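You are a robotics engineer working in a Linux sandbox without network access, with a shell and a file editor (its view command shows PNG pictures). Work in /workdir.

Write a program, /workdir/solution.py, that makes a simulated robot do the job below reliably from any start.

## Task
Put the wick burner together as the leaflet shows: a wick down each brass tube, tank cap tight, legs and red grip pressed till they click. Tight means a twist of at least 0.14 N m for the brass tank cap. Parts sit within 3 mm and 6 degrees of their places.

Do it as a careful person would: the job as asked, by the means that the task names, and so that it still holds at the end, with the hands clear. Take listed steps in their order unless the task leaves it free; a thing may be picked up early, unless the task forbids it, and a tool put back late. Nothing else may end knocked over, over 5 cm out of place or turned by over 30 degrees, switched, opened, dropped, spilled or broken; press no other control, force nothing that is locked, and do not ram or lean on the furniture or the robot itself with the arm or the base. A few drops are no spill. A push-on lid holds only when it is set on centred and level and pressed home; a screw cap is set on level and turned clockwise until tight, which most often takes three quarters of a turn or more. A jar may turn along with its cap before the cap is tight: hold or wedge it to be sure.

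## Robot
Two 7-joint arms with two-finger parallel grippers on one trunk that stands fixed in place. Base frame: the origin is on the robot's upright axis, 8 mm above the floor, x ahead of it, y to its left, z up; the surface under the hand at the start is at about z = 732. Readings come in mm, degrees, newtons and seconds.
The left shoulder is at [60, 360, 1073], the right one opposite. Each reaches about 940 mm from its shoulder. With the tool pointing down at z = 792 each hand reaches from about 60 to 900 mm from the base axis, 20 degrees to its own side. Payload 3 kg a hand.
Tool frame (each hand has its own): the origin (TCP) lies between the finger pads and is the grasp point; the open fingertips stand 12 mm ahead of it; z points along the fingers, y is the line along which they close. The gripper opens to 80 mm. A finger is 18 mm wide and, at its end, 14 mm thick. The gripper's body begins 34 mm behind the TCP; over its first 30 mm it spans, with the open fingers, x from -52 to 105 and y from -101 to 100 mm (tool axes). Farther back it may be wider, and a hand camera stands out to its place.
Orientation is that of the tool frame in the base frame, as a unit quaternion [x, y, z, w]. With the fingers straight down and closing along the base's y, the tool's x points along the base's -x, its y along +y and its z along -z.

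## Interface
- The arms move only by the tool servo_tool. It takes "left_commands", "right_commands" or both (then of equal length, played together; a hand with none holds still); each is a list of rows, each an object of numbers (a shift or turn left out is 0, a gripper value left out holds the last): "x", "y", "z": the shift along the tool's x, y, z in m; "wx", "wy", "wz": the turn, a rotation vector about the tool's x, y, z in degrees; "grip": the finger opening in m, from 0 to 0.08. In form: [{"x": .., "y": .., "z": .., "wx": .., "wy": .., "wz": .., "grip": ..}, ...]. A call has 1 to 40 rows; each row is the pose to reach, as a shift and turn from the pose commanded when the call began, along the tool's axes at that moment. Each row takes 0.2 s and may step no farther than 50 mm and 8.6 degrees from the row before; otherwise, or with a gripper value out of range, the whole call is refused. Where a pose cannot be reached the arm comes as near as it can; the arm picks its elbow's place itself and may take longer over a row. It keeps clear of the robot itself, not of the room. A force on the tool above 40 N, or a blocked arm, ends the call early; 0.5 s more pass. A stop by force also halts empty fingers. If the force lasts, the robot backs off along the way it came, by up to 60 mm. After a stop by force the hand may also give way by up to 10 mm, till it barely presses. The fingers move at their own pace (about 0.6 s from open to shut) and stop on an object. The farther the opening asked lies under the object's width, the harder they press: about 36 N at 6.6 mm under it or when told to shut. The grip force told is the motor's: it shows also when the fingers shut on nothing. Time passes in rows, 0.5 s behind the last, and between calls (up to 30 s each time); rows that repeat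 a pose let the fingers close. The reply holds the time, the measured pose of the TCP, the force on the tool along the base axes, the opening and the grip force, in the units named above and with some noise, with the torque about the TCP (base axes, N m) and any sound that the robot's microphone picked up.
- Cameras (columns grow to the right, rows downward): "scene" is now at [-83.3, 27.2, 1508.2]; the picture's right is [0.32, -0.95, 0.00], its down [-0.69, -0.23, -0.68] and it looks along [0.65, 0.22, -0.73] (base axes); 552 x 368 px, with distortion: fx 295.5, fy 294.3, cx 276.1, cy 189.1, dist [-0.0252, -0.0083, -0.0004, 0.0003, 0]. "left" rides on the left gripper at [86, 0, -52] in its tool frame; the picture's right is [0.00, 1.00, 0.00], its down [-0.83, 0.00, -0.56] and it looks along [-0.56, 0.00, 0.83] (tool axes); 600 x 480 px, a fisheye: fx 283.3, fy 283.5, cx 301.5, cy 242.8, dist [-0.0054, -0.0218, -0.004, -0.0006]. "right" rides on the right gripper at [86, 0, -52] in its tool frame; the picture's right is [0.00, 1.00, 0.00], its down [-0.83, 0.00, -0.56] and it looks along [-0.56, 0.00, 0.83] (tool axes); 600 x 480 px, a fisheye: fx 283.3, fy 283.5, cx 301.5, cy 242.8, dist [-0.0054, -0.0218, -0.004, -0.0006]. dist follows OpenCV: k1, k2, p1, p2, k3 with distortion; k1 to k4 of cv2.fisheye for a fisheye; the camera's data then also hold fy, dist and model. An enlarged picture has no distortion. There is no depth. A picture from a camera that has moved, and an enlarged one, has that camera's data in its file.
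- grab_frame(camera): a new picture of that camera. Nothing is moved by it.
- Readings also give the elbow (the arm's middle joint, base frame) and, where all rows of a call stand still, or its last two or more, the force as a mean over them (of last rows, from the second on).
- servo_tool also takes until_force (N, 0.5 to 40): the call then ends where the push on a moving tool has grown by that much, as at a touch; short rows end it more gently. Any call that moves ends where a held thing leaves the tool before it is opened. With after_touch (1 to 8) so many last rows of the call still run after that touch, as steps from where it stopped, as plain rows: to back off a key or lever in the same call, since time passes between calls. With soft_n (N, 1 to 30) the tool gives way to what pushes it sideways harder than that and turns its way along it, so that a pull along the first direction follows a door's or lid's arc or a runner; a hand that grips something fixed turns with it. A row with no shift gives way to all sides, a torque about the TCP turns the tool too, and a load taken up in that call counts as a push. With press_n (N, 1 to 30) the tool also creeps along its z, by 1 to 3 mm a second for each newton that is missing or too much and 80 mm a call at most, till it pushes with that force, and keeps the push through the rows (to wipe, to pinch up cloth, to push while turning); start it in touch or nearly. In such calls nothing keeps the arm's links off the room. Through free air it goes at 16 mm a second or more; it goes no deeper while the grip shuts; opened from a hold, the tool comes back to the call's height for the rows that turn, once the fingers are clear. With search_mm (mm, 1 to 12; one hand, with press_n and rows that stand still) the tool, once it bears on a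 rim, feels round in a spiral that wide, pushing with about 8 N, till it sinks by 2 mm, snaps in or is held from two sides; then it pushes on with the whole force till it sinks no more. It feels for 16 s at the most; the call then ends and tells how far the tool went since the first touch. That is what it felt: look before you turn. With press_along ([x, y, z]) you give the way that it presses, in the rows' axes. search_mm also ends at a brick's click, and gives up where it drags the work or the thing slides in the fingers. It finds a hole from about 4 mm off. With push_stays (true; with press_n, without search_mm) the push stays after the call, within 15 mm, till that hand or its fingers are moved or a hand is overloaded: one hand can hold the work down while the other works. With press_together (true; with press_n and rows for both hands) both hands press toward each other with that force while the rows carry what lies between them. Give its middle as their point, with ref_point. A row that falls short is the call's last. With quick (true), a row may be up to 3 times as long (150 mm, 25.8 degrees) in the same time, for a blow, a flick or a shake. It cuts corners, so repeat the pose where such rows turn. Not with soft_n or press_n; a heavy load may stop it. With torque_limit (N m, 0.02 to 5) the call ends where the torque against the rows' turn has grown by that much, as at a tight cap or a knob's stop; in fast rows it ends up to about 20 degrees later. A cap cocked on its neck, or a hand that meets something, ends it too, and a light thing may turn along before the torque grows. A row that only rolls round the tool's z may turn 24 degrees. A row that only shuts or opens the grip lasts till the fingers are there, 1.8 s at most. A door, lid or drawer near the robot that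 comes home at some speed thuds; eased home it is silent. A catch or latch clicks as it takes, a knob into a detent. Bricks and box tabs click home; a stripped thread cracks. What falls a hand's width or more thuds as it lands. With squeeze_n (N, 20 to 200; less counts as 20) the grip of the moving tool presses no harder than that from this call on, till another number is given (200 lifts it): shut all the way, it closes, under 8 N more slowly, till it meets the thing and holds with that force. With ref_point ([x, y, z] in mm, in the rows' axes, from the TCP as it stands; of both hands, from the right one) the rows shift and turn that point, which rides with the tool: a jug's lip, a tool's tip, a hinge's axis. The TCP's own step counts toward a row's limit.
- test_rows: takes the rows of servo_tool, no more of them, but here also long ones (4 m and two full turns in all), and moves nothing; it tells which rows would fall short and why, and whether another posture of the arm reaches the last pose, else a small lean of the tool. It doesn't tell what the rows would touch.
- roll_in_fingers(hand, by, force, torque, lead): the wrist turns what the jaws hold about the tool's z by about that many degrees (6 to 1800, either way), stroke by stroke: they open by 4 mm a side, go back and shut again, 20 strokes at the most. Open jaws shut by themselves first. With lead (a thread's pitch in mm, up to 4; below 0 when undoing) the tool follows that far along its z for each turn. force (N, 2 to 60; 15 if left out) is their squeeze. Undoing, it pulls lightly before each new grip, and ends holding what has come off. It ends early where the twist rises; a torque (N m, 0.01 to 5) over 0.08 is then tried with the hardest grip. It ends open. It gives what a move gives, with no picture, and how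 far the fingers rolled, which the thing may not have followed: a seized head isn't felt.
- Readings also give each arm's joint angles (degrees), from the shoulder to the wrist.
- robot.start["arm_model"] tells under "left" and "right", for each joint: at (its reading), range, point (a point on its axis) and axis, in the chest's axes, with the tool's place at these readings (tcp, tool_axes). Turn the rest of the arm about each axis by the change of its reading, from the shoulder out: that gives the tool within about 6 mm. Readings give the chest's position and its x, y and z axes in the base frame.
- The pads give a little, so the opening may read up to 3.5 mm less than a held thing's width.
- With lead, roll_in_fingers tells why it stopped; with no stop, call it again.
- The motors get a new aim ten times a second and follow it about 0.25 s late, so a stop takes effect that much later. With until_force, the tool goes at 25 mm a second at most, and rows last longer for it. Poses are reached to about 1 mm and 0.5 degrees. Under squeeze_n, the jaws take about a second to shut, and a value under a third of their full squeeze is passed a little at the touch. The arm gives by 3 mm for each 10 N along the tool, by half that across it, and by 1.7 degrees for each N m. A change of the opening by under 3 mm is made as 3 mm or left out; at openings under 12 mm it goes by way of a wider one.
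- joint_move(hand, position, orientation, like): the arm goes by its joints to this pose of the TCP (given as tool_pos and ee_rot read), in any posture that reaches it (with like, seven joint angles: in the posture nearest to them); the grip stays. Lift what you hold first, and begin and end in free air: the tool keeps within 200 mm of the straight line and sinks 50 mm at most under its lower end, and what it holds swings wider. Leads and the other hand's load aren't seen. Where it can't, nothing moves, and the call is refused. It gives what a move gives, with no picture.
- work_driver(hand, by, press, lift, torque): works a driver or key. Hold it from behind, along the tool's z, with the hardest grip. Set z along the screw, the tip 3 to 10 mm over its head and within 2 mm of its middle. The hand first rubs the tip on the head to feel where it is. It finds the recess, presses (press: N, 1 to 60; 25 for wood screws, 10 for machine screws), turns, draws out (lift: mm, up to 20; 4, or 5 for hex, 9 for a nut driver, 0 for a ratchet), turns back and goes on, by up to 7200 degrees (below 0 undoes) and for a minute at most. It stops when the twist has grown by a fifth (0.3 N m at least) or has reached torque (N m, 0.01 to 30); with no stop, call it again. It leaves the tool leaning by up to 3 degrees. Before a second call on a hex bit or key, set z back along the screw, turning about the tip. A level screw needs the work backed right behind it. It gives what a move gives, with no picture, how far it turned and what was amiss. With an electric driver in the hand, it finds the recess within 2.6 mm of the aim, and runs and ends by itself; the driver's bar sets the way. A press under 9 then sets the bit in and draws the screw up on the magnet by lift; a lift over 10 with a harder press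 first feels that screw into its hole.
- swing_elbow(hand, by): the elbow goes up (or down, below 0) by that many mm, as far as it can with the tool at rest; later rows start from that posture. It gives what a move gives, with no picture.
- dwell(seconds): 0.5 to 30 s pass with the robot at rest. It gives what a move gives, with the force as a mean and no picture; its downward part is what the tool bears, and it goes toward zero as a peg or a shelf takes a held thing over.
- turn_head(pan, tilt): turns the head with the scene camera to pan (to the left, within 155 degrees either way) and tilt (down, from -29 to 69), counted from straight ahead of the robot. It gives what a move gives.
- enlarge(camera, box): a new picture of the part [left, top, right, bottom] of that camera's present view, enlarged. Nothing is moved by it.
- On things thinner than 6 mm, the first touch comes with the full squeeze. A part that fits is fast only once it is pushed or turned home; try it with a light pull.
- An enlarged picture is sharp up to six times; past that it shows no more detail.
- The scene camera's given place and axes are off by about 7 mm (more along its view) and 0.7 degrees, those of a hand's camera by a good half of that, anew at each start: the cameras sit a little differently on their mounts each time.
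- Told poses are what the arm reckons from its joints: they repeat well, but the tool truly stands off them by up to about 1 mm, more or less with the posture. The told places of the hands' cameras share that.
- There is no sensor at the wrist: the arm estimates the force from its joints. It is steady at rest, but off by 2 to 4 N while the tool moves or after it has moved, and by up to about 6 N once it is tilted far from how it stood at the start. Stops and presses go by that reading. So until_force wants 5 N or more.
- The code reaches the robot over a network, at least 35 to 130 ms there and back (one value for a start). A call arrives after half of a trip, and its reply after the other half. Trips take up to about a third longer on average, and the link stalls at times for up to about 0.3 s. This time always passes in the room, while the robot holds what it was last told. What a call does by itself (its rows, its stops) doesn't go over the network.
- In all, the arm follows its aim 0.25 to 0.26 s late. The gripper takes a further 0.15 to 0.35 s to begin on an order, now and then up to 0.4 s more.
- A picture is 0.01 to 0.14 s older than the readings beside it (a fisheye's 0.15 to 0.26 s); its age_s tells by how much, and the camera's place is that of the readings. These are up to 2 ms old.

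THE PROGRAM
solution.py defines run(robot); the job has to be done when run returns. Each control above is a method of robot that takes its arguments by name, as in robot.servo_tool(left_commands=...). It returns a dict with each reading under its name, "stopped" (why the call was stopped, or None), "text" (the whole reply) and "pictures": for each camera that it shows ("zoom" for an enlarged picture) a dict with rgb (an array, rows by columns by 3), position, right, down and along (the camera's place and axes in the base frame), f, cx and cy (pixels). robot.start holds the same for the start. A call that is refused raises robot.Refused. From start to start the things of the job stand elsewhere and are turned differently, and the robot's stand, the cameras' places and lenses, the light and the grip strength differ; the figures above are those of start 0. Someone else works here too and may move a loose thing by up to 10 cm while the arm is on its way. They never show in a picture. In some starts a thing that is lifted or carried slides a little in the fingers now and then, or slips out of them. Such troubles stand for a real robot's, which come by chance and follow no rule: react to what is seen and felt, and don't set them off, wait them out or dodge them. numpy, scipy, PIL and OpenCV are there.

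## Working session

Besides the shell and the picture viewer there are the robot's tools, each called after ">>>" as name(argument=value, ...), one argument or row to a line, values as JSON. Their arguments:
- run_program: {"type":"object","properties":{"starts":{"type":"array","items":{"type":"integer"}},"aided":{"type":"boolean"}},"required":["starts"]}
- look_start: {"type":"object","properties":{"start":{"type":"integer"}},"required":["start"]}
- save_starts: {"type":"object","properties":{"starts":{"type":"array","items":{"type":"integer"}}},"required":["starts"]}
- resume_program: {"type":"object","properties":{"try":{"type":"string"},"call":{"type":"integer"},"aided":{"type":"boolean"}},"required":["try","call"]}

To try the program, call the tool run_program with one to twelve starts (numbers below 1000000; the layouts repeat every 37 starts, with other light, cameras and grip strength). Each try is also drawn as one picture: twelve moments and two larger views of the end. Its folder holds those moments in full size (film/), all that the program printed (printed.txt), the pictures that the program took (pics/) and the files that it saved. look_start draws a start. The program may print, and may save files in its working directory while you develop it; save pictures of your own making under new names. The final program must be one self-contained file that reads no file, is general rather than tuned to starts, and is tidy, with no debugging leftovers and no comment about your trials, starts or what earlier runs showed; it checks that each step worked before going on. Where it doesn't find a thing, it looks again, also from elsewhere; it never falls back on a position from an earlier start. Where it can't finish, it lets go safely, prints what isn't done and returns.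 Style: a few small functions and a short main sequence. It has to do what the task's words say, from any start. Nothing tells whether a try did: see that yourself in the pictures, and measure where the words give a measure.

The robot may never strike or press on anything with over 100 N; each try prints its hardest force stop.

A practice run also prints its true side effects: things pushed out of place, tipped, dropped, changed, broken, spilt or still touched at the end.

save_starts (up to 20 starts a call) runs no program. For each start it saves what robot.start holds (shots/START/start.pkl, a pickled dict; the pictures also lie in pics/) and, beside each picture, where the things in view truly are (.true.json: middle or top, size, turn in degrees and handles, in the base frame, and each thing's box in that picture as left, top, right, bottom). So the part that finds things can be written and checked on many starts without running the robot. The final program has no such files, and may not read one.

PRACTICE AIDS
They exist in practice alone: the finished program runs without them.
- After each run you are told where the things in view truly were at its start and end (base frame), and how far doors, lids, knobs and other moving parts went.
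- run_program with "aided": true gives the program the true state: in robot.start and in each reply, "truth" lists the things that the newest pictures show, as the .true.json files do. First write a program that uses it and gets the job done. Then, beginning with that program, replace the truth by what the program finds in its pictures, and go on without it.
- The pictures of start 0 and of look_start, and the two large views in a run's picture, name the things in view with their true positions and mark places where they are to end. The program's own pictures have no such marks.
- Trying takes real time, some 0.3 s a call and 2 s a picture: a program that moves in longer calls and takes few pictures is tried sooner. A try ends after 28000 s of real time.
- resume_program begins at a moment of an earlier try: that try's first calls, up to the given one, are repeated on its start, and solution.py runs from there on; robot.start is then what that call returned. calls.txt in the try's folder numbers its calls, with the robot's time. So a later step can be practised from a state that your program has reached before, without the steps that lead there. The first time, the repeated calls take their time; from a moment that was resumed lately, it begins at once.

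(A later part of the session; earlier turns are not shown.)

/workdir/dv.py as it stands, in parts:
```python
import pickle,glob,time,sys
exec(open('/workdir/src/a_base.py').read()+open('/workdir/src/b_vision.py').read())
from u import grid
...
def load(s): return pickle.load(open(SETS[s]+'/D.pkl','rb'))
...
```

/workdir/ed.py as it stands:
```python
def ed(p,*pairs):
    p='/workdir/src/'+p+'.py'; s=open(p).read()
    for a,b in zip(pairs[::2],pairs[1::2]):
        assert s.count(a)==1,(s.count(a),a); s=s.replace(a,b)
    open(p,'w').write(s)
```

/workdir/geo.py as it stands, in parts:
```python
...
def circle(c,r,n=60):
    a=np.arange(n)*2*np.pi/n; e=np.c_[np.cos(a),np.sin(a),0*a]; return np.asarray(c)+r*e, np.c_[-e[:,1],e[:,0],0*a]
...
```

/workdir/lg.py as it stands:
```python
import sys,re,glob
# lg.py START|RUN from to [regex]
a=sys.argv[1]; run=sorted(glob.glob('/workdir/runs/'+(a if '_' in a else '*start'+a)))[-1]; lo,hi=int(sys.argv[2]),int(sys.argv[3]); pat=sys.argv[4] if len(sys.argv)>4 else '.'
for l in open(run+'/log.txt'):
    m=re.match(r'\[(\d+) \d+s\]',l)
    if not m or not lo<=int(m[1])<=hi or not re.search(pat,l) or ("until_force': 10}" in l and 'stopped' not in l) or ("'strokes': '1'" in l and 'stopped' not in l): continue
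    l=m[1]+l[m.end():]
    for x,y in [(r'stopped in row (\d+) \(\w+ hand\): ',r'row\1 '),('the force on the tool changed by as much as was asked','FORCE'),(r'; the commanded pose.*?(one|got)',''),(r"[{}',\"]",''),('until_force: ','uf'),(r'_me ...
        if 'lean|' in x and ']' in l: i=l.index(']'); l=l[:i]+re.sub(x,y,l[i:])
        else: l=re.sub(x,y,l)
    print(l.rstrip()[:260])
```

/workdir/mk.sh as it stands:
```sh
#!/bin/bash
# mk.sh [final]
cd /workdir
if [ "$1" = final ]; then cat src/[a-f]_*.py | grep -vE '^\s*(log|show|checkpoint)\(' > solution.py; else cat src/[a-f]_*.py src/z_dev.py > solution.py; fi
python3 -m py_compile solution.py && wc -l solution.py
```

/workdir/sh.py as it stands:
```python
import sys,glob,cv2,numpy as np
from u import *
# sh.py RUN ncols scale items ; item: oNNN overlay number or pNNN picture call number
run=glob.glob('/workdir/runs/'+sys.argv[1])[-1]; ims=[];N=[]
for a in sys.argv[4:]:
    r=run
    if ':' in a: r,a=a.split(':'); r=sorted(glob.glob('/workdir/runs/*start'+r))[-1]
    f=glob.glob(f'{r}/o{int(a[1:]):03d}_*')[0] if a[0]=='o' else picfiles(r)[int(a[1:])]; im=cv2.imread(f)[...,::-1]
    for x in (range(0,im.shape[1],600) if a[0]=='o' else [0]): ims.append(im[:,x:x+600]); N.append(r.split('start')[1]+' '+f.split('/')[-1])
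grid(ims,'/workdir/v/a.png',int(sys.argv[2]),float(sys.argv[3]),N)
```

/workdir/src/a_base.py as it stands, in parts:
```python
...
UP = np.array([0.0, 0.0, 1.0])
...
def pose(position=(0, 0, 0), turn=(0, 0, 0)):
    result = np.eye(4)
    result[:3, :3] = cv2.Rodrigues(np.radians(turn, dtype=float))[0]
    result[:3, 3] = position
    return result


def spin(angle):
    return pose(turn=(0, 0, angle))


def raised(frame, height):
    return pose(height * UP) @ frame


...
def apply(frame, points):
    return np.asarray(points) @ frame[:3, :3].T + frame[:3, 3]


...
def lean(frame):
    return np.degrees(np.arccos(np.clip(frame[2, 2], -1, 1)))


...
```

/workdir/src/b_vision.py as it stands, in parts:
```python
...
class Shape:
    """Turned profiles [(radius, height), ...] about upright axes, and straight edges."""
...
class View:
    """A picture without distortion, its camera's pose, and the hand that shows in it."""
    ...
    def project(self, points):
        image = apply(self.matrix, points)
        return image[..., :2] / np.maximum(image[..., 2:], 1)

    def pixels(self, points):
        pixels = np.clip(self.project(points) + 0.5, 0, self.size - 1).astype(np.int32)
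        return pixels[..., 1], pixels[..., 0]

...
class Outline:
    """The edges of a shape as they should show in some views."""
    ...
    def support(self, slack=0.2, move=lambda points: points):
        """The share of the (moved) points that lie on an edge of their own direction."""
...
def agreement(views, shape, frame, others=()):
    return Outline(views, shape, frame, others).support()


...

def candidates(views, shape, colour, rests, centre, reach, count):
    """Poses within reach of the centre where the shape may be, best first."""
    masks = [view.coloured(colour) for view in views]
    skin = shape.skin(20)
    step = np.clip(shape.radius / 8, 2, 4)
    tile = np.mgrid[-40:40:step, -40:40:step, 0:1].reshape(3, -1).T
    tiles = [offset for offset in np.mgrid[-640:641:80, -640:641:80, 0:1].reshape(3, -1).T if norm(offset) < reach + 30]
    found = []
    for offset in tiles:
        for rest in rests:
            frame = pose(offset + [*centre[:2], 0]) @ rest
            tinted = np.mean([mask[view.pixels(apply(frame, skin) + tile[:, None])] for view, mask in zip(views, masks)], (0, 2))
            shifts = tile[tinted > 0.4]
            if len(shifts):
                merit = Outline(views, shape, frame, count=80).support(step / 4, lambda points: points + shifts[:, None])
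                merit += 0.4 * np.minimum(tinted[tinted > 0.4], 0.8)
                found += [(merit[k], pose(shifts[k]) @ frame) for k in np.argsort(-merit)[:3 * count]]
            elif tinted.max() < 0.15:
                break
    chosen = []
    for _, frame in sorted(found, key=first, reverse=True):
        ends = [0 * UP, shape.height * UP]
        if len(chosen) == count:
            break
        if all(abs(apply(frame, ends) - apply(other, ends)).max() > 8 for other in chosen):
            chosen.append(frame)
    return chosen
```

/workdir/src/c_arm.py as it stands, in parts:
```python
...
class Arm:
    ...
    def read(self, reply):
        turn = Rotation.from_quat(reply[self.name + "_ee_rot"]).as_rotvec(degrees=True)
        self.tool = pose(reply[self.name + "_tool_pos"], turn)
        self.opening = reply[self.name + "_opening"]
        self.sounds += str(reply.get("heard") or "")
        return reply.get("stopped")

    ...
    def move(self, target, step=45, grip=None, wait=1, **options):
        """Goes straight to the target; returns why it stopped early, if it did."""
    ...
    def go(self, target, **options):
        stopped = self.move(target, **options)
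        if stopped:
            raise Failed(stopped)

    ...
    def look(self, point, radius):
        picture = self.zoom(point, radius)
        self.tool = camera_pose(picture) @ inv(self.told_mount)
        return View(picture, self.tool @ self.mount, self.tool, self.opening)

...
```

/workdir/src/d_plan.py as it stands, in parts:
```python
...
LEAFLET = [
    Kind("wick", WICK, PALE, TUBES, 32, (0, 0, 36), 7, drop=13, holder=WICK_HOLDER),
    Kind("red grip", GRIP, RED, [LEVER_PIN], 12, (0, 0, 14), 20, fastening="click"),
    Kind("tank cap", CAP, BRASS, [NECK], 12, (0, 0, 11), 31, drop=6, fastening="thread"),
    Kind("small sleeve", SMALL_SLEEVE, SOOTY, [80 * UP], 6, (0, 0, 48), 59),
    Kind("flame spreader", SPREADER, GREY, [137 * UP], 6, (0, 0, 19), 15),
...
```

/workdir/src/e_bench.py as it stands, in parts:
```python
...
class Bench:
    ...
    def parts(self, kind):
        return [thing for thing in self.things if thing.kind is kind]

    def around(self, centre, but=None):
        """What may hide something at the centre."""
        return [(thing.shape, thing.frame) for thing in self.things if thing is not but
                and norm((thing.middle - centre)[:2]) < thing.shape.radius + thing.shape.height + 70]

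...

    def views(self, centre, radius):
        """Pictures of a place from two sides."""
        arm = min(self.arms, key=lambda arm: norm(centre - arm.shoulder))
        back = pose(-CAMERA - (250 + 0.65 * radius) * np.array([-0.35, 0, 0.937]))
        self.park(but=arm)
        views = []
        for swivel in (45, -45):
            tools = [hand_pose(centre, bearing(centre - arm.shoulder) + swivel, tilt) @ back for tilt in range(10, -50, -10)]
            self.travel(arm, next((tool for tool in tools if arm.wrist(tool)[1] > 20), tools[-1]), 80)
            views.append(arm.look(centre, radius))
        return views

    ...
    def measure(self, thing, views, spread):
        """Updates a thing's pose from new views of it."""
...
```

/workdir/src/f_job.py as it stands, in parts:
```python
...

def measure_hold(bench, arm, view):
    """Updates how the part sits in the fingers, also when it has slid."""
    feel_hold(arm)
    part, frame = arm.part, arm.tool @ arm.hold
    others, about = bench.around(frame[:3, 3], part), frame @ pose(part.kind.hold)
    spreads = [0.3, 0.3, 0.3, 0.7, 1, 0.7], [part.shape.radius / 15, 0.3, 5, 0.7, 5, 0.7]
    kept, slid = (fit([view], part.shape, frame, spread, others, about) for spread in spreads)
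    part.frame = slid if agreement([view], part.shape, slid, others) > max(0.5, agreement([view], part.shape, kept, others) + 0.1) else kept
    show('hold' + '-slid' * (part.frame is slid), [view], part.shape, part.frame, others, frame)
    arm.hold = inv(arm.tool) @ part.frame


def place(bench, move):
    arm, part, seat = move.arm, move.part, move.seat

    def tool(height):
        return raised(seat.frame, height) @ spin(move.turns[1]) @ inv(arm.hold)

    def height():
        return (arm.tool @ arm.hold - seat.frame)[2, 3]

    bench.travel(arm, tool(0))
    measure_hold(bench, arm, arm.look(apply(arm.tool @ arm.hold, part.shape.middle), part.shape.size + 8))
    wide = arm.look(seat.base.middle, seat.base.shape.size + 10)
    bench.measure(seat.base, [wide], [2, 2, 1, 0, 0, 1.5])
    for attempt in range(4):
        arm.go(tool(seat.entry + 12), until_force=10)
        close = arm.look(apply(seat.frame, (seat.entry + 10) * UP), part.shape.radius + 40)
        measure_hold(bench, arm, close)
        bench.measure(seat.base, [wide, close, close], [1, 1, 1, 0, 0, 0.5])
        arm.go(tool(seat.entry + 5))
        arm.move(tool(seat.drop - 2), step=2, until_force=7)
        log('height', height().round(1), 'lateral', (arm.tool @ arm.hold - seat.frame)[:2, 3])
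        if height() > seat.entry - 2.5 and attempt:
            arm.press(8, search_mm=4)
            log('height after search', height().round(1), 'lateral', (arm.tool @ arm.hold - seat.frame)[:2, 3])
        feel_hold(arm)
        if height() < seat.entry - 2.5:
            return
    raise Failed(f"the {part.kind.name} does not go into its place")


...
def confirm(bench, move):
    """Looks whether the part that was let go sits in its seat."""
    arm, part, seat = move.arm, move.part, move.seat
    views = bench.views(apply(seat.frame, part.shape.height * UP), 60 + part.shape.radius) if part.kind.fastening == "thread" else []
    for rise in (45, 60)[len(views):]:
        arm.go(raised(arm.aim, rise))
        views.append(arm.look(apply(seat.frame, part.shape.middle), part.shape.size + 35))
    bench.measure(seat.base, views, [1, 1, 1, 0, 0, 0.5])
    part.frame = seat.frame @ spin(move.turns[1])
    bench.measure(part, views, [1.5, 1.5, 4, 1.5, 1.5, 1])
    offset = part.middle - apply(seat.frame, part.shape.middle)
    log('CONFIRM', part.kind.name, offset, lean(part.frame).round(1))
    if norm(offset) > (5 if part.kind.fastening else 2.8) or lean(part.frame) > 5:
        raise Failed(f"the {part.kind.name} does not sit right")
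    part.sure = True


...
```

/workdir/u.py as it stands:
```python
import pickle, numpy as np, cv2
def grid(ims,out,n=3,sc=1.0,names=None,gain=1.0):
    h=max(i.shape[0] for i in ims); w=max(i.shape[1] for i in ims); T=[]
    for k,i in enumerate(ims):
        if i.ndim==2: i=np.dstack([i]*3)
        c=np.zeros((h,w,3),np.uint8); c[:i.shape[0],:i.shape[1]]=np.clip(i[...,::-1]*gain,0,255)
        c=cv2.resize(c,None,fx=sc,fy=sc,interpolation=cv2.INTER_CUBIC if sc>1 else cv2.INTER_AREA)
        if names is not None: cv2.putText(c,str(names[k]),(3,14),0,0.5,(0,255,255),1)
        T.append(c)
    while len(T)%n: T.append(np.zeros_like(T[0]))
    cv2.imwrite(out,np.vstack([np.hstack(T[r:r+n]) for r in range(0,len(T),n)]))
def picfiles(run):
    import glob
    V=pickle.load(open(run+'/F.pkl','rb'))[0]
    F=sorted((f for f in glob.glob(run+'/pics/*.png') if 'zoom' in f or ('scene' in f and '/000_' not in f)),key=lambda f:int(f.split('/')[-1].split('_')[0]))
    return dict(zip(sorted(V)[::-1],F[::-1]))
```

View /workdir/v/a.png

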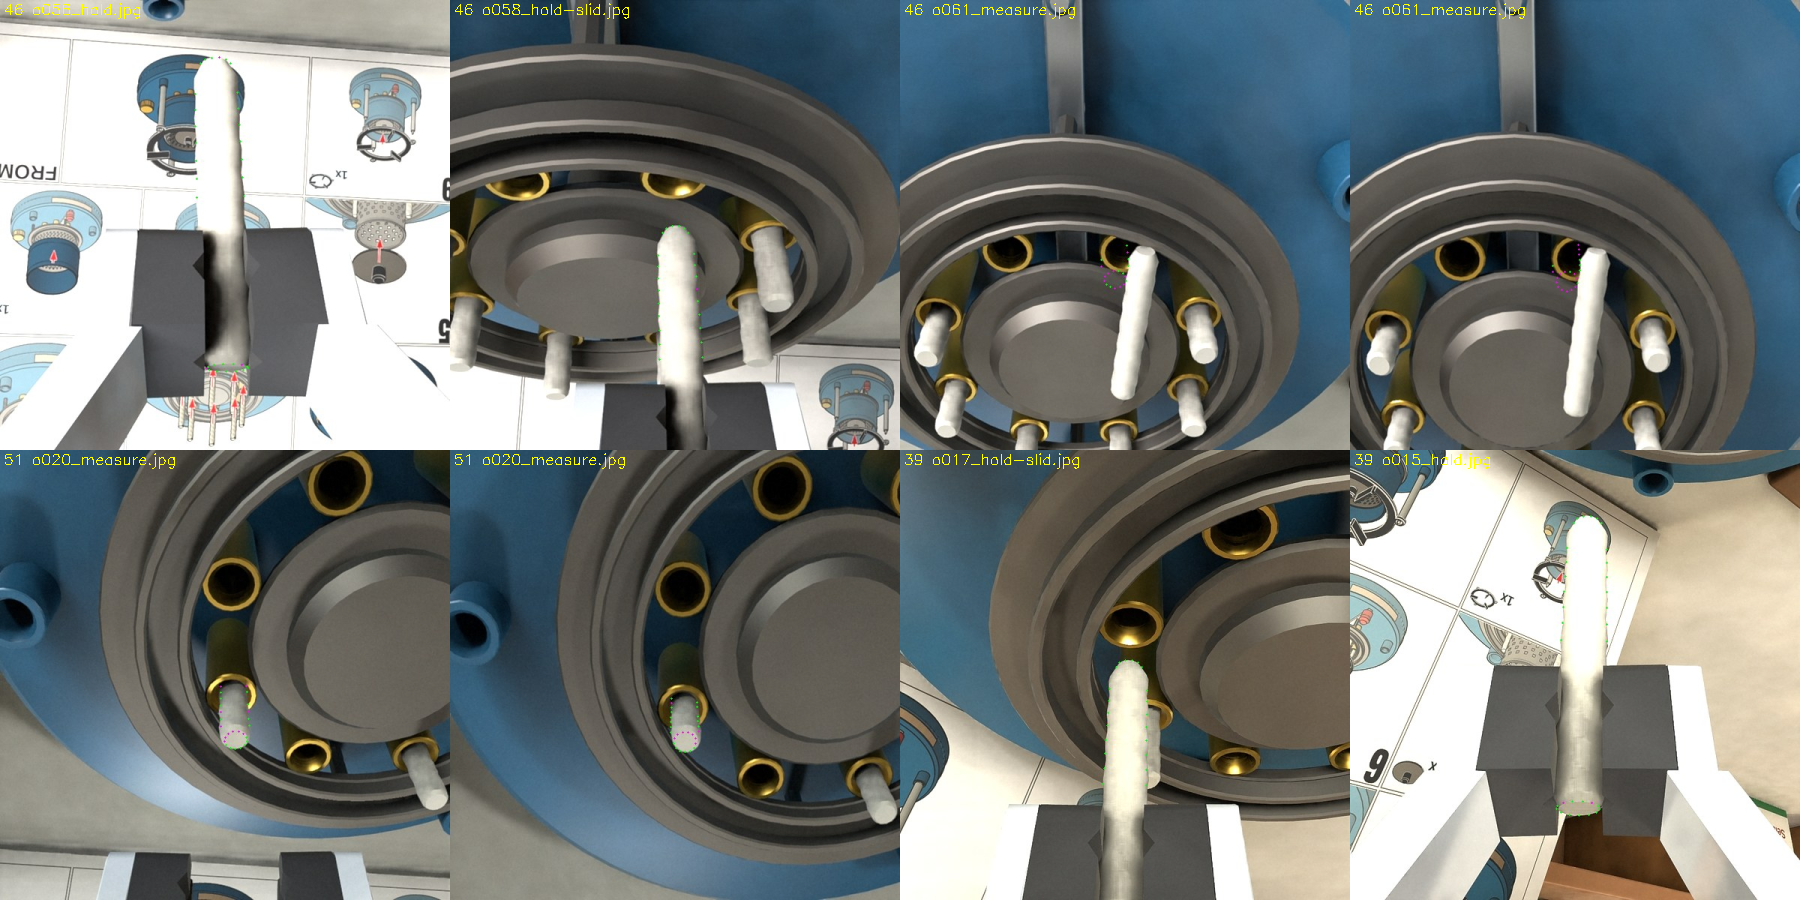

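```bash
cd /workdir && for r in 014_start7 014_start21; do python3 lg.py $r 0 999 'height|hold|plan' | cut -c1-110 | sed -E 's/\[[0-9.]+ -?[0-9.]+ [0-9.]+\] lean/lean/' | awk '{printf "%s | ", $0} /height/ {print ""}' | sed -E 's/cost.*hop [0-9.+]+//; s/_hold//g; s/lateral.*//' ; done
```

```text
40 plan wick  left (-10 8) | 63 o008-slid r3 [0.84] lean 1.9 d [-1.2 1.0 2.2] rot [-1.2 -1.2 0.0] | 66 o010-slid r3 [0.92] lean 2.8 d [-2.4 2.4 2.8] rot [2.4 2.1 0.0] | 68 height 35.3 
70 o012 r3 [0.94] lean 0.1 d [-0.0 -0.0 0.0] rot [-0.0 0.0 0.0] | 72 height 35.1 
73 height after search 11.5 
78 plan red grip  left (0 8) | 90 o018 r10 [0.78] lean 0.6 d [0.2 -0.4 0.2] rot [-0.2 0.5 0.2] | 93 o020 r10 [0.74] lean 0.2 d [0.0 -0.0 -0.0] rot [0.1 -0.0 -0.4] | 95 height 0.6 
101 plan tank cap  right (-30 8) | 115 o026 r16 [0.87] lean 0.1 d [-0.8 0.8 -0.2] rot [-0.1 -0.0 1.1] | 118 o028 r16 [0.79] lean 0.6 d [0.0 0.2 0.0] rot [0.4 0.3 -0.1] | 120 height 7.1 
179 plan small sleeve  right (0 8) | 191 o039 r30 [0.60] lean 0.0 d [0.1 0.0 -0.0] rot [-0.0 0.0 0.9] | 194 o041 r30 [0.62] lean 0.2 d [0.0 -0.0 -0.1] rot [-0.0 0.0 0.8] | 196 height -0.6 
201 plan flame spreader  right (-10 8) | 213 o047 r31 [0.59] lean 1.2 d [-0.3 -0.4 0.4] rot [-1.0 1.1 -0.7] | 216 o049 r31 [0.55] lean 0.1 d [-0.1 -0.0 0.1] rot [-0.2 0.0 1.0] | 218 height 1.0 
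227 plan flame spreader  right (0 8) | 239 o056 r31 [0.71] lean 0.4 d [-0.0 -0.1 -0.1] rot [0.0 -0.4 1.3] | 242 o058 r31 [0.67] lean 0.5 d [0.0 0.1 -0.1] rot [0.4 -0.2 -0.6] | 244 height 1.3 
249 plan large sleeve  right (0 8) | 261 o064 r57 [0.74] lean 0.7 d [-0.0 -0.2 0.0] rot [0.2 -0.4 -0.5] | 264 o066 r57 [0.66] lean 0.5 d [-0.4 -0.5 -0.2] rot [-0.2 0.2 -0.2] | 266 height -0.5 
271 plan jacket  right (0 8) | 283 o072 r68 [0.80] lean 0.3 d [-2.2 -1.5 -0.2] rot [0.3 -0.0 -2.5] | 286 o074 r68 [0.78] lean 0.6 d [-0.9 -0.1 0.0] rot [-0.3 0.4 0.0] | 288 height -1.7 
293 plan leg  right (0 8) | 305 o080 r7 [0.55] lean 0.8 d [1.1 1.2 0.6] rot [0.6 -0.4 -0.5] | 308 o082 r7 [0.43] lean 0.4 d [-0.3 -0.8 -0.0] rot [-0.5 0.0 0.4] | 310 height 2.2 
316 plan leg  right (0 8) | 328 o088 r7 [0.70] lean 0.5 d [0.5 1.0 -0.2] rot [0.7 -0.3 0.2] | 331 o090 r7 [0.45] lean 0.2 d [0.0 0.4 0.0] rot [0.2 0.0 -0.3] | 333 height 3.1 
344 plan leg  left (0 8) | 34 plan wick  right (0 8) | 46 o007 r3 [0.77] lean 0.8 d [-0.7 -0.2 0.4] rot [-0.2 0.5 0.6] | 49 o009 r3 [0.75] lean 1.4 d [0.4 0.0 -0.1] rot [0.0 -1.3 0.3] | 51 height 10.9 
56 plan red grip  right (78 8) | 72 o015 r10 [0.74] lean 1.0 d [0.0 -0.1 -0.1] rot [-0.4 -0.5 0.3] | 75 o017 r10 [0.66] lean 0.6 d [-0.2 0.2 0.3] rot [0.5 0.4 0.0] | 77 height 1.1 
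83 plan tank cap  right (-20 8) | 96 o023 r16 [0.83] lean 0.8 d [-0.1 0.3 0.4] rot [-0.1 0.6 0.4] | 99 o025 r16 [0.87] lean 0.6 d [-0.2 0.2 -0.0] rot [0.1 0.2 -1.3] | 101 height 7.0 
153 plan small sleeve  right (10 8) | 165 o035 r30 [0.64] lean 0.5 d [0.8 -0.1 0.2] rot [-0.3 -0.2 -0.0] | 168 o037 r30 [0.68] lean 0.2 d [-0.0 0.0 0.0] rot [0.1 0. -0.5] | 170 height -0.7 
175 plan flame spreader  right (-10 8) | 187 o043 r31 [0.66] lean 0.6 d [0.1 -0.0 -0.1] rot [-0.1 -0.4 0.5] | 190 o045 r31 [0.71] lean 0.3 d [0.1 -0.0 0.0] rot [0.1 -0.2 0.5] | 192 height 1.2 
197 plan large sleeve  right (0 8) | 209 o051 r57 [0.70] lean 0.4 d [1.0 0.7 0.1] rot [0.2 -0.3 0.5] | 212 o053 r57 [0.64] lean 0.3 d [-0.6 -0.1 0.0] rot [0.0 0.3 -0.7] | 214 height -0.5 
219 plan jacket  right (0 8) | 231 o059 r68 [0.74] lean 0.1 d [0.3 -0.1 0.0] rot [-0.1 -0.0 0.2] | 234 o061 r68 [0.75] lean 0.4 d [-0.8 0.1 -0.2] rot [0.1 0.5 -0.0] | 236 height -0.5 
241 plan leg  right (-10 8) | 253 o067 r7 [0.63] lean 1.5 d [2.1 2.3 0.4] rot [1.2 -1.0 -0.2] | 256 o069-slid r7 [0.38] lean 4.2 d [-3.0 -3.2 -8.4] rot [-3.0 2.7 -0.1] | 258 height -2.5 
264 plan leg  right (0 8) | 276 o075 r7 [0.69] lean 0.1 d [-0.1 -0.4 0.5] rot [-0.2 -0.0 0.1] | 279 o077-slid r7 [0.60] lean 1.9 d [0.9 -0.4 -1.2] rot [-1.2 -1.5 -0.4] | 281 height 3.0 
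291 plan leg  right (0 8) | 
```

```bash
cd /workdir && cat > rv.py <<'E'
# replay helpers: views and fits of a logged run
import glob,pickle,sys
exec(''.join(open(f).read() for f in sorted(glob.glob('/workdir/src/[a-f]_*.py'))))
from u import picfiles,grid
np.set_printoptions(suppress=True,precision=1,linewidth=200)
def log(*a): pass
def show(*a): pass
class Run:
    def __init__(s,name):
        s.dir=sorted(glob.glob('/workdir/runs/'+(name if '_' in name else '*start'+name)))[-1]
        s.V,s.F=pickle.load(open(s.dir+'/F.pkl','rb')); s.files=picfiles(s.dir)
    def view(s,call):
        p,c,t,o=s.V[call]; return View(dict(p,rgb=cv2.imread(s.files[call])[...,::-1].copy()),c,t,o)
    def fit(s,n):
        fn,calls,prof,frame,before,others=s.F[n-1]
        return [s.view(c) for c in calls],shape_of(prof),frame,before,[(shape_of(p),f) for p,f in others]
def shape_of(prof):
    sh=Shape(*prof)
    for k in LEAFLET:
        if abs(k.shape.radius-sh.radius)<.6 and len(k.shape.profiles)==len(prof): return k.shape
    return sh
def kind_of(shape): return next(k for k in LEAFLET if k.shape is shape)
def overlay(v,shape,frame,others=(),gain=1.3):
    im=np.clip(v.rgb*gain,0,255).astype(np.uint8)
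    _,*t=Outline([v],shape,frame,others,500).parts[0]; s=v.distances[(t[1],*v.pixels(t[0]))]<1+.2*t[2]
    for u,k in zip(v.project(t[0]),s): cv2.circle(im,(int(round(u[0])),int(round(u[1]))),2,(0,255,0) if k else (255,0,255),-1)
    return im
E
cat > t8.py <<'E'
from rv import *
for name in ['014_start7','014_start21','016_start39','016_start46','016_start51']:
    r=Run(name); prev=None
    for n,f in enumerate(r.F,1):
        if 'hold' not in f[0] or 'hold' in r.F[n-3][0]: continue
        views,shape,frame,before,others=r.fit(n); k=kind_of(shape); about=before@pose(k.hold)
        sp=[0.3,0.3,0.3,0.7,1,0.7],[shape.radius/15,0.3,5,0.7,5,0.7]
        a,b=(fit(views,shape,before,s,others,about) for s in sp)
        sc=lambda fr,sl:Outline(views,shape,fr,others).support(sl)
        T=inv(views[0].tool)
        print(name[9:],n,k.name[:6],' '.join('%.2f/%+.2f'%(sc(a,sl),sc(b,sl)-sc(a,sl)) for sl in(.2,.6)),(T@(a-before))[:3,3],(T@(b-before))[:3,3])
E
python3 t8.py
```

```text
7 8 wick 0.72/+0.14 0.88/+0.06 [-1.5 -0.4  0.5] [ 0.1 -0.2 -1.3]
7 18 red gr 0.79/-0.01 0.88/-0.00 [-0.3 -0.2 -0.3] [-0.5 -0.2 -0.2]
7 26 tank c 0.86/+0.02 0.95/+0.00 [-1.  -0.   0.8] [-1.4  0.1  1.1]
7 39 small  0.60/+0.03 0.75/+0.04 [-0.1 -0.   0. ] [-2.8  0.2  0.9]
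7 47 flame  0.59/+0.03 0.73/+0.05 [ 0.4 -0.1 -0.4] [ 0.8  0.  -1. ]
7 56 flame  0.71/-0.00 0.85/-0.00 [ 0.1 -0.1  0.1] [ 0.1 -0.1  0.1]
7 64 large  0.75/-0.01 0.84/+0.00 [ 0.2 -0.1 -0.1] [-0.9 -0.5  0.6]
7 72 jacket 0.79/-0.02 0.87/-0.02 [2.7 0.5 0.3] [2.7 0.4 0.4]
7 80 leg 0.55/+0.03 0.66/+0.04 [-1.  -0.1 -0.7] [-0.4  0.1 -1.6]
7 88 leg 0.68/+0.00 0.81/-0.01 [-0.6  0.   0.4] [-0.3  0.   0.7]
21 7 wick 0.85/+0.01 0.96/+0.01 [ 0.4  0.  -0.4] [ 0.5  0.  -0.5]
21 15 red gr 0.74/-0.00 0.88/-0.00 [-0.1  0.2  0.1] [ 0.1  0.1 -0.1]
21 23 tank c 0.83/-0.00 0.91/-0.00 [-0.5  0.  -0.3] [-0.5  0.  -0.3]
21 35 small  0.64/-0.00 0.78/+0.01 [-0.7 -0.2 -0.4] [-2.2  0.7 -0.8]
21 43 flame  0.66/-0.00 0.80/-0.00 [-0.1 -0.1  0.2] [-0.  -0.1  0.1]
21 51 large  0.71/-0.01 0.82/-0.01 [-1.2 -0.1 -0.2] [-1.2 -0.2 -0.2]
21 59 jacket 0.74/+0.02 0.82/+0.02 [-0.2 -0.2 -0.1] [-0.4 -0.1 -0.1]
21 67 leg 0.62/+0.01 0.76/+0.01 [-2.3 -0.2  0.3] [-2.2 -0.2  0.1]
21 75 leg 0.67/+0.01 0.79/+0.01 [ 0.4 -0.4 -0.5] [-0.5 -0.4  0.7]
39 7 wick 0.82/+0.01 0.91/+0.00 [-0.6 -0.  -0.6] [-0.6 -0.  -0.7]
39 15 wick 0.89/-0.00 0.96/-0.00 [-0.7  0.1  0.5] [-0.8  0.1  0.5]
39 24 wick 0.87/+0.01 0.95/+0.01 [-0.7 -0.1 -0.6] [-0.4 -0.1 -0.8]
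39 30 wick 0.89/-0.00 0.97/-0.00 [ 0.   0.3 -0.6] [ 0.   0.3 -0.6]
46 8 wick 0.88/-0.00 0.96/+0.00 [-0.6  0.1  0.1] [-0.6  0.1  0.1]
46 16 wick 0.87/+0.01 0.96/+0.01 [-0.1  0.2 -0.4] [-0.1  0.2 -0.5]
46 24 wick 0.86/-0.01 0.95/+0.00 [-0.3 -0.   0.1] [-0.   0.1 -0.2]
46 32 wick 0.85/+0.01 0.95/+0.00 [-0.1  0.1 -1. ] [ 0.1  0.1 -1.2]
46 40 wick 0.78/-0.00 0.92/+0.00 [ 0.8 -0.1 -1.3] [ 1.4  0.1 -1.5]
46 48 wick 0.83/+0.00 0.94/+0.00 [-0.4 -0.2 -0.8] [-0.3 -0.2 -0.9]
46 56 wick 0.84/+0.01 0.94/+0.00 [ 0.1 -0.2  0.8] [-0.1 -0.1  0.9]
46 66 wick 0.87/-0.00 0.95/-0.00 [-0.3  0.4  0.2] [-0.2  0.4  0.1]
51 7 wick 0.87/+0.00 0.95/+0.00 [-0.   0.  -0.2] [ 0.  -0.  -0.3]
51 15 wick 0.86/-0.01 0.95/+0.00 [ 0.5 -1.1  0.4] [ 3.1 -0.9 -2.5]
51 25 wick 0.88/-0.00 0.95/-0.00 [ 1.9  0.1 -0.5] [ 1.9  0.1 -0.4]
51 33 wick 0.86/+0.01 0.93/+0.02 [ 0.4 -0.1 -0.1] [ 0.3 -0.1  0.1]
51 38 wick 0.84/-0.02 0.94/-0.00 [ 0.  -0.2  0.1] [ 2.4 -0.3 -3. ]
```

```bash
cd /workdir && python3 - <<'E'
from ed import ed
ed('b_vision','''def candidates(''','''def refit(views, shape, frame, narrow, wide, others, about=None):
    """The fit within the narrow spread, unless the one within the wide spread is clearly better."""
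    near, far = (fit(views, shape, frame, spread, others, about) for spread in (narrow, wide))
    near_score, far_score = (Outline(views, shape, found, others).support(0.6) for found in (near, far))
    return far if far_score > max(0.55, near_score + 0.08) else near


def candidates(''')
ed('f_job','''def measure_hold(bench, arm, view):''','''def measure_hold(bench, arm):''',
'''    others, about = bench.around(frame[:3, 3], part), frame @ pose(part.kind.hold)
    spreads = [0.3, 0.3, 0.3, 0.7, 1, 0.7], [part.shape.radius / 15, 0.3, 5, 0.7, 5, 0.7]
    kept, slid = (fit([view], part.shape, frame, spread, others, about) for spread in spreads)
    part.frame = slid if agreement([view], part.shape, slid, others) > max(0.5, agreement([view], part.shape, kept, others) + 0.1) else kept
    show('hold' + '-slid' * (part.frame is slid), [view], part.shape, part.frame, others, frame)
''','''    views = [arm.look(apply(frame, part.shape.middle), part.shape.size + 10)]
    spreads = [0.3, 0.3, 0.3, 0.7, 1, 0.7], [part.shape.radius / 15, 0.3, 5, 0.7, 5, 0.7]
    part.frame = refit(views, part.shape, frame, *spreads, bench.around(frame[:3, 3], part), frame @ pose(part.kind.hold))
    show('hold', views, part.shape, part.frame, bench.around(frame[:3, 3], part), frame)
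''',
'''    measure_hold(bench, arm, arm.look(apply(arm.tool @ arm.hold, part.shape.middle), part.shape.size + 8))
''','''    measure_hold(bench, arm)
''',
'''        close = arm.look(apply(seat.frame, (seat.entry + 10) * UP), part.shape.radius + 40)
        measure_hold(bench, arm, close)
        bench.measure(seat.base, [wide, close, close], [1, 1, 1, 0, 0, 0.5])
''','''        close = arm.look(apply(seat.frame, seat.entry * UP), part.shape.radius + 40)
        bench.measure(seat.base, [wide, close, close], [1, 1, 1, 0, 0, 0.5])
        measure_hold(bench, arm)
''',
'''    def height():
        return (arm.tool @ arm.hold - seat.frame)[2, 3]
''','''    def engaged():
        return (arm.tool @ arm.hold - seat.frame)[2, 3] < (seat.entry + seat.drop) / 2
''',
"""log('height', height().round(1), 'lateral', (arm.tool @ arm.hold - seat.frame)[:2, 3])""","""log('height', (arm.tool @ arm.hold - seat.frame)[:3, 3])""",
"""log('height after search', height().round(1), 'lateral', (arm.tool @ arm.hold - seat.frame)[:2, 3])""","""log('height after search', (arm.tool @ arm.hold - seat.frame)[:3, 3])""",
'if height() > seat.entry - 2.5 and attempt:','if attempt and not engaged():',
'if height() < seat.entry - 2.5:','if engaged():',
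'''    views = bench.views(apply(seat.frame, part.shape.height * UP), 60 + part.shape.radius) if part.kind.fastening == "thread" else []
    for rise in (45, 60)[len(views):]:
        arm.go(raised(arm.aim, rise))
        views.append(arm.look(apply(seat.frame, part.shape.middle), part.shape.size + 35))
    bench.measure(seat.base, views, [1, 1, 1, 0, 0, 0.5])
    part.frame = seat.frame @ spin(move.turns[1])
    bench.measure(part, views, [1.5, 1.5, 4, 1.5, 1.5, 1])
    offset = part.middle - apply(seat.frame, part.shape.middle)
    log('CONFIRM', part.kind.name, offset, lean(part.frame).round(1))
    if norm(offset) > (5 if part.kind.fastening else 2.8) or lean(part.frame) > 5:
''','''    middle = apply(seat.frame, part.shape.middle)
    views, others = bench.views(middle, part.shape.size + 45, arm), bench.around(middle, part)
    bench.measure(seat.base, views, [1, 1, 1, 0, 0, 0.5])
    part.frame = refit(views, part.shape, seat.frame @ spin(move.turns[1]), [0.4, 0.4, 0.4, 0.8, 0.8, 0.3], [2, 2, 5, 3, 3, 1], others)
    offset = part.middle - apply(seat.frame, part.shape.middle)
    show('confirm', views, part.shape, part.frame, others)
    log('CONFIRM', part.kind.name, offset, lean(part.frame).round(1), ['%.2f' % agreement([v], part.shape, part.frame, others) for v in views])
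    if agreement(views, part.shape, part.frame, others) < 0.3 or norm(offset) > 4 or lean(part.frame) > 6:
''')
ed('e_bench','''    def views(self, centre, radius):
        """Pictures of a place from two sides."""
        arm = min(self.arms''','''    def views(self, centre, radius, arm=None):
        """Pictures of a place from two sides."""
        arm = arm or min(self.arms''')
E
./mk.sh; python3 lg.py 46 0 34 | cut -c1-120
```

```text
1045 solution.py
12 o001_burner r122 [0.63 0.65] [705.3 -308.5 733.2] lean 0.0
16 survey pan ring 0.65 [679. -47. 742.] 0 1
16 survey small sleeve 0.47 [365. -121. 762.] 89 1
20 o002_inspect r30 [0.13 0.01] [364.8 -121.2 762.1] lean 89.1
20 survey wick 0.66 [702. 108. 745.] 0 8
20 survey wick 0.66 [762. 106. 744.] 0 7
20 survey wick 0.66 [612. 113. 744.] 0 6
20 survey wick 0.66 [642. 112. 744.] 0 5
20 survey wick 0.64 [732. 107. 744.] 0 4
20 survey wick 0.64 [672. 110. 744.] 0 3
20 survey wick 0.62 [791. 104. 745.] 0 2
20 survey wick 0.6 [582. 115. 744.] 0 1
20 survey wick 0.47 [672. -144. 742.] 0 0
24 survey jacket 0.7 [744. -685. 743.] 0 1
24 survey large sleeve 0.71 [746. -535. 744.] 0 1
24 survey flame spreader 0.81 [622. -550. 744.] 0 1
24 survey small sleeve 0.72 [626. -625. 742.] 0 1
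28 o003_inspect r30 [0.73 0.62] [626.2 -624.6 743.3] lean 0.0
28 survey tank cap 0.66 [654. -494. 747.] 13 1
32 o004_inspect r16 [0.78 0.79] [650.9 -492.5 744.8] lean 1.8
32 survey red grip 0.61 [581. -452. 744.] 90 1
```

>>> run_program(
  starts=[39,51,46,37],
)

```text
start 39: the program ran to its end; ended at 342 s after 170 calls; force stops 0; side effects: none; picture: runs/017_start39/film.png
truly, at the start (base frame, mm): wick burner tank middle [740.0, -202.0, 779.0], turned -177.0 degrees; cotton wick middle [591.0, 218.0, 770.0], turned -1.0 degrees; cotton wick middle [621.0, 218.0, 770.0], turned -1.0 degrees; cotton wick middle [651.0, 217.0, 770.0], turned -1.0 degrees; cotton wick middle [681.0, 217.0, 770.0], turned -1.0 degrees; cotton wick middle [711.0, 217.0, 770.0], turned -1.0 degrees; cotton wick middle [741.0, 216.0, 770.0], turned -1.0 degrees; cotton wick middle [771.0, 216.0, 770.0], turned -1.0 degrees; cotton wick middle [801.0, 215.0, 770.0], turned -1.0 degrees; small pierced sleeve middle [539.0, -554.0, 773.0], turned -15.0 degrees; large pierced sleeve middle [738.0, -426.0, 777.0], turned 179.0 degrees; burner jacket middle [734.0, -576.0, 789.0], turned 179.0 degrees; flame spreader middle [613.0, -439.0, 759.0], turned 179.0 degrees; pan ring middle [763.0, 97.0, 757.0], turned -179.0 degrees; burner leg middle [580.0, -629.0, 823.0], turned 179.0 degrees; burner leg middle [630.0, -629.0, 823.0], turned 179.0 degrees
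truly, at the end (base frame, mm): wick burner tank middle [740.0, -202.0, 779.0], turned -177.0 degrees; cotton wick middle [781.0, -217.0, 809.0], turned -38.0 degrees; cotton wick middle [759.0, -241.0, 809.0], turned 7.0 degrees; cotton wick middle [779.0, -184.0, 809.0], turned -37.0 degrees; cotton wick middle [726.0, -243.0, 808.0], turned -23.0 degrees; cotton wick middle [727.0, -243.0, 858.0], turned -26.0 degrees; cotton wick middle [742.0, 216.0, 770.0], turned -1.0 degrees; cotton wick middle [772.0, 216.0, 770.0], turned -1.0 degrees; cotton wick middle [802.0, 215.0, 770.0], turned -1.0 degrees; small pierced sleeve middle [539.0, -554.0, 773.0], turned -15.0 degrees; large pierced sleeve middle [738.0, -426.0, 777.0], turned 179.0 degrees; burner jacket middle [734.0, -576.0, 789.0], turned 179.0 degrees; flame spreader middle [613.0, -439.0, 759.0], turned 179.0 degrees; pan ring middle [763.0, 97.0, 757.0], turned -179.0 degrees; burner leg middle [580.0, -629.0, 823.0], turned 179.0 degrees; burner leg middle [630.0, -629.0, 823.0], turned 179.0 degrees
134 SETBACK the wick does not sit right
146 SETBACK something is in the way at the wick
166 SETBACK stopped in row 4 (right hand): the force on the tool changed by as much as was asked; the commanded pose now lies on the row's line, as far along as the tool got
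Stopped: stopped in row 4 (right hand): the force on the tool changed by as much as was asked; the commanded pose now lies on the row's line, as far along as the tool got. Not done: wick, red grip, tank cap, small sleeve, flame spreader, large sleeve, jacket, leg, pan ring.

start 51: the program ran to its end; ended at 238 s after 109 calls; force stops 0; side effects: none; picture: runs/017_start51/film.png
truly, at the start (base frame, mm): wick burner tank middle [730.0, -334.0, 794.0], turned 178.0 degrees; cotton wick middle [582.0, 104.0, 785.0], turned -3.0 degrees; cotton wick middle [612.0, 103.0, 785.0], turned -3.0 degrees; cotton wick middle [642.0, 101.0, 785.0], turned -3.0 degrees; cotton wick middle [672.0, 99.0, 785.0], turned -3.0 degrees; cotton wick middle [702.0, 97.0, 785.0], turned -3.0 degrees; cotton wick middle [732.0, 96.0, 785.0], turned -3.0 degrees; cotton wick middle [762.0, 94.0, 785.0], turned -3.0 degrees; cotton wick middle [792.0, 92.0, 785.0], turned -3.0 degrees; small pierced sleeve middle [597.0, -632.0, 792.0], turned 178.0 degrees; large pierced sleeve middle [720.0, -546.0, 792.0], turned 178.0 degrees; burner jacket middle [713.0, -696.0, 804.0], turned 178.0 degrees; flame spreader middle [595.0, -557.0, 773.0], turned 178.0 degrees; pan ring middle [751.0, -70.0, 772.0], turned -163.0 degrees; burner leg middle [557.0, -745.0, 837.0], turned 178.0 degrees; burner leg middle [607.0, -747.0, 837.0], turned 178.0 degrees
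truly, at the end (base frame, mm): wick burner tank middle [730.0, -334.0, 794.0], turned 178.0 degrees; cotton wick middle [769.0, -319.0, 823.0], turned -32.0 degrees; cotton wick middle [772.0, -318.0, 873.0], turned -8.0 degrees; cotton wick middle [642.0, 101.0, 785.0], turned -3.0 degrees; cotton wick middle [672.0, 99.0, 785.0], turned -3.0 degrees; cotton wick middle [702.0, 97.0, 785.0], turned -3.0 degrees; cotton wick middle [732.0, 96.0, 785.0], turned -3.0 degrees; cotton wick middle [762.0, 94.0, 785.0], turned -3.0 degrees; cotton wick middle [792.0, 92.0, 785.0], turned -3.0 degrees; small pierced sleeve middle [597.0, -632.0, 792.0], turned 178.0 degrees; large pierced sleeve middle [720.0, -546.0, 792.0], turned 178.0 degrees; burner jacket middle [713.0, -696.0, 804.0], turned 178.0 degrees; flame spreader middle [595.0, -557.0, 773.0], turned 178.0 degrees; pan ring middle [751.0, -70.0, 772.0], turned -163.0 degrees; burner leg middle [557.0, -745.0, 837.0], turned 178.0 degrees; burner leg middle [607.0, -747.0, 837.0], turned 178.0 degrees
57 SETBACK the wick does not sit right
86 SETBACK the wick does not sit right
105 SETBACK stopped in row 4 (right hand): the force on the tool changed by as much as was asked; the commanded pose now lies on the row's line, as far along as the tool got
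Stopped: stopped in row 4 (right hand): the force on the tool changed by as much as was asked; the commanded pose now lies on the row's line, as far along as the tool got. Not done: wick, red grip, tank cap, small sleeve, flame spreader, large sleeve, jacket, leg, pan ring.

start 46: the program ran to its end; ended at 261 s after 114 calls; force stops 0; side effects: none; picture: runs/017_start46/film.png
truly, at the start (base frame, mm): wick burner tank middle [705.0, -309.0, 776.0], turned -88.0 degrees; cotton wick middle [582.0, 115.0, 767.0], turned -3.0 degrees; cotton wick middle [612.0, 114.0, 767.0], turned -3.0 degrees; cotton wick middle [642.0, 112.0, 767.0], turned -3.0 degrees; cotton wick middle [672.0, 111.0, 767.0], turned -3.0 degrees; cotton wick middle [702.0, 109.0, 767.0], turned -3.0 degrees; cotton wick middle [732.0, 108.0, 767.0], turned -3.0 degrees; cotton wick middle [762.0, 106.0, 767.0], turned -3.0 degrees; cotton wick middle [792.0, 105.0, 767.0], turned -3.0 degrees; small pierced sleeve middle [626.0, -625.0, 774.0], turned 180.0 degrees; large pierced sleeve middle [746.0, -535.0, 774.0], turned 180.0 degrees; burner jacket middle [744.0, -685.0, 786.0], turned 180.0 degrees; flame spreader middle [621.0, -550.0, 756.0], turned 180.0 degrees; pan ring middle [679.0, -56.0, 754.0], turned 177.0 degrees; burner leg middle [591.0, -740.0, 820.0], turned 180.0 degrees; burner leg middle [641.0, -740.0, 820.0], turned 180.0 degrees
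truly, at the end (base frame, mm): wick burner tank middle [705.0, -309.0, 776.0], turned -88.0 degrees; cotton wick middle [744.0, -291.0, 805.0], turned -35.0 degrees; cotton wick middle [745.0, -291.0, 855.0], turned -39.0 degrees; cotton wick middle [745.0, -291.0, 905.0], turned -39.0 degrees; cotton wick middle [672.0, 111.0, 767.0], turned -3.0 degrees; cotton wick middle [702.0, 109.0, 767.0], turned -3.0 degrees; cotton wick middle [732.0, 108.0, 767.0], turned -3.0 degrees; cotton wick middle [762.0, 106.0, 767.0], turned -3.0 degrees; cotton wick middle [792.0, 105.0, 767.0], turned -3.0 degrees; small pierced sleeve middle [626.0, -625.0, 774.0], turned 180.0 degrees; large pierced sleeve middle [746.0, -535.0, 774.0], turned 180.0 degrees; burner jacket middle [744.0, -685.0, 786.0], turned 180.0 degrees; flame spreader middle [621.0, -550.0, 756.0], turned 180.0 degrees; pan ring middle [679.0, -56.0, 754.0], turned 177.0 degrees; burner leg middle [591.0, -740.0, 820.0], turned 180.0 degrees; burner leg middle [641.0, -740.0, 820.0], turned 180.0 degrees
57 SETBACK the wick does not sit right
76 SETBACK stopped in row 4 (right hand): the force on the tool changed by as much as was asked; the commanded pose now lies on the row's line, as far along as the tool got
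110 SETBACK stopped in row 2 (right hand): the force on the tool changed by as much as was asked; the commanded pose now lies on the row's line, as far along as the tool got
Stopped: stopped in row 2 (right hand): the force on the tool changed by as much as was asked; the commanded pose now lies on the row's line, as far along as the tool got. Not done: wick, red grip, tank cap, small sleeve, flame spreader, large sleeve, jacket, leg, pan ring.

start 37: the program ran to its end; ended at 2135 s after 777 calls; force stops 0; side effects: stove leg0 on the floor; picture: runs/017_start37/film.png
truly, at the start (base frame, mm): wick burner tank middle [593.0, 255.0, 781.0], turned -50.0 degrees; cotton wick middle [282.0, 533.0, 772.0], turned 37.0 degrees; cotton wick middle [306.0, 552.0, 772.0], turned 37.0 degrees; cotton wick middle [329.0, 570.0, 772.0], turned 37.0 degrees; cotton wick middle [353.0, 588.0, 772.0], turned 37.0 degrees; cotton wick middle [377.0, 606.0, 772.0], turned 37.0 degrees; cotton wick middle [401.0, 624.0, 772.0], turned 37.0 degrees; cotton wick middle [425.0, 643.0, 772.0], turned 37.0 degrees; cotton wick middle [449.0, 661.0, 772.0], turned 37.0 degrees; small pierced sleeve middle [754.0, -27.0, 779.0], turned -143.0 degrees; large pierced sleeve middle [794.0, 117.0, 779.0], turned -143.0 degrees; burner jacket middle [894.0, -9.0, 791.0], turned -153.0 degrees; flame spreader middle [704.0, 29.0, 761.0], turned -143.0 degrees; pan ring middle [462.0, 496.0, 759.0], turned -65.0 degrees; burner leg middle [796.0, -140.0, 825.0], turned -143.0 degrees; burner leg middle [835.0, -110.0, 825.0], turned -143.0 degrees
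truly, at the end (base frame, mm): wick burner tank middle [594.0, 253.0, 781.0], turned -51.0 degrees; cotton wick middle [632.0, 232.0, 810.0], turned -12.0 degrees; cotton wick middle [635.0, 265.0, 810.0], turned -12.0 degrees; cotton wick middle [605.0, 212.0, 810.0], turned -11.0 degrees; cotton wick middle [614.0, 290.0, 810.0], turned -11.0 degrees; cotton wick middle [574.0, 215.0, 810.0], turned -23.0 degrees; cotton wick middle [581.0, 293.0, 810.0], turned -13.0 degrees; cotton wick middle [553.0, 241.0, 810.0], turned -12.0 degrees; cotton wick middle [556.0, 274.0, 810.0], turned -14.0 degrees; small pierced sleeve middle [593.0, 252.0, 849.0], turned -125.0 degrees; large pierced sleeve middle [594.0, 252.0, 849.0], turned -136.0 degrees; burner jacket middle [594.0, 253.0, 861.0], turned -168.0 degrees; flame spreader middle [593.0, 252.0, 888.0], turned -154.0 degrees; pan ring middle [462.0, 496.0, 759.0], turned -65.0 degrees; burner leg middle [314.0, 136.0, 4.0], turned -52.0 degrees; burner leg middle [609.0, 154.0, 856.0], turned -125.0 degrees
274 SETBACK something is in the way at the tank cap
516 SETBACK the leg is not fast
652 SETBACK the leg is not fast
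776 SETBACK no leg is to be seen
Stopped: no leg is to be seen. Not done: leg, pan ring.
```

```bash
cd /workdir && for s in 39 51 46 37; do python3 lg.py $s 0 999 'CONF|confirm' | cut -c1-90 | grep -v CONF -A1 | grep -v '^--' | paste - - | sed -E 's/_confirm.*CONFIRM//' ; done
```

```text
59 o012 wick [-0.41 -0.46 3.94] 1.3 [0.7 0.8]
84 o020 wick [0.45 0.15 0.09] 0.6 [0.6 0.7]
109 o028 wick [-0.32 -0.84 0.71] 0.1 [0.7 0.8]
134 o036 wick [-0.01 -0.51 10.42] 2.2 [0.6 0.7]
57 o012 wick [-0.26 -0.45 10.63] 1.3 [0.7 0.6]
86 o021 wick [-1.27 1.99 9.2] 4.6 [0.7 0.5]
57 o012 wick [-1.07 -0.41 5.51] 0.6 [0.7 0.6]
59 o012 wick [0.92 -0.76 -0.38] 1.6 [0.5 0.7]
84 o020 wick [1.11 -0.74 -0.06] 1.2 [0.7 0.6]
109 o028 wick [0.52 -0.74 -0.42] 1.4 [0.6 0.6]
134 o036 wick [1.38 -2.08 1.12] 5.3 [0.5 0.8]
159 o044 wick [-0.25 -0.03 0.17] 1.3 [0.6 0.7]
184 o052 wick [0.37 -0.89 -0.26] 0.3 [0.4 0.6]
209 o060 wick [-0.14 -0.15 0.16] 1.3 [0.6 0.7]
234 o068 wick [-0.93 -0.12 0.35] 1.8 [0.6 0.6]
261 o076 red grip [0.42 0.54 1.55] 0.6 [0.8 0.8]
353 o091 tank cap [0.5 -0.3 -0.27] 0.5 [0.9 0.4]
378 o099 small sleeve [-0.34 -0.53 -0.18] 0.1 [0.4 0.8]
403 o107 flame spreader [-1.27 -0.25 0.07] 0.2 [0.8 0.3]
428 o115 large sleeve [0.28 0.01 -0.54] 1.8 [0.8 0.5]
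453 o123 jacket [0.7 0.71 -0.65] 0.3 [0.4 0.8]
480 o131 leg [-0.29 -0.93 -0.04] 0.3 [0.6 0.5]
776 o186 leg [-0.97 0.21 -0.07] 1.3 [0.7 0.4]
```

```bash
cd /workdir && python3 sh.py 017_start39 4 0.7 o36 51:o12 37:o107 37:o91
```

```text
(no output)
```

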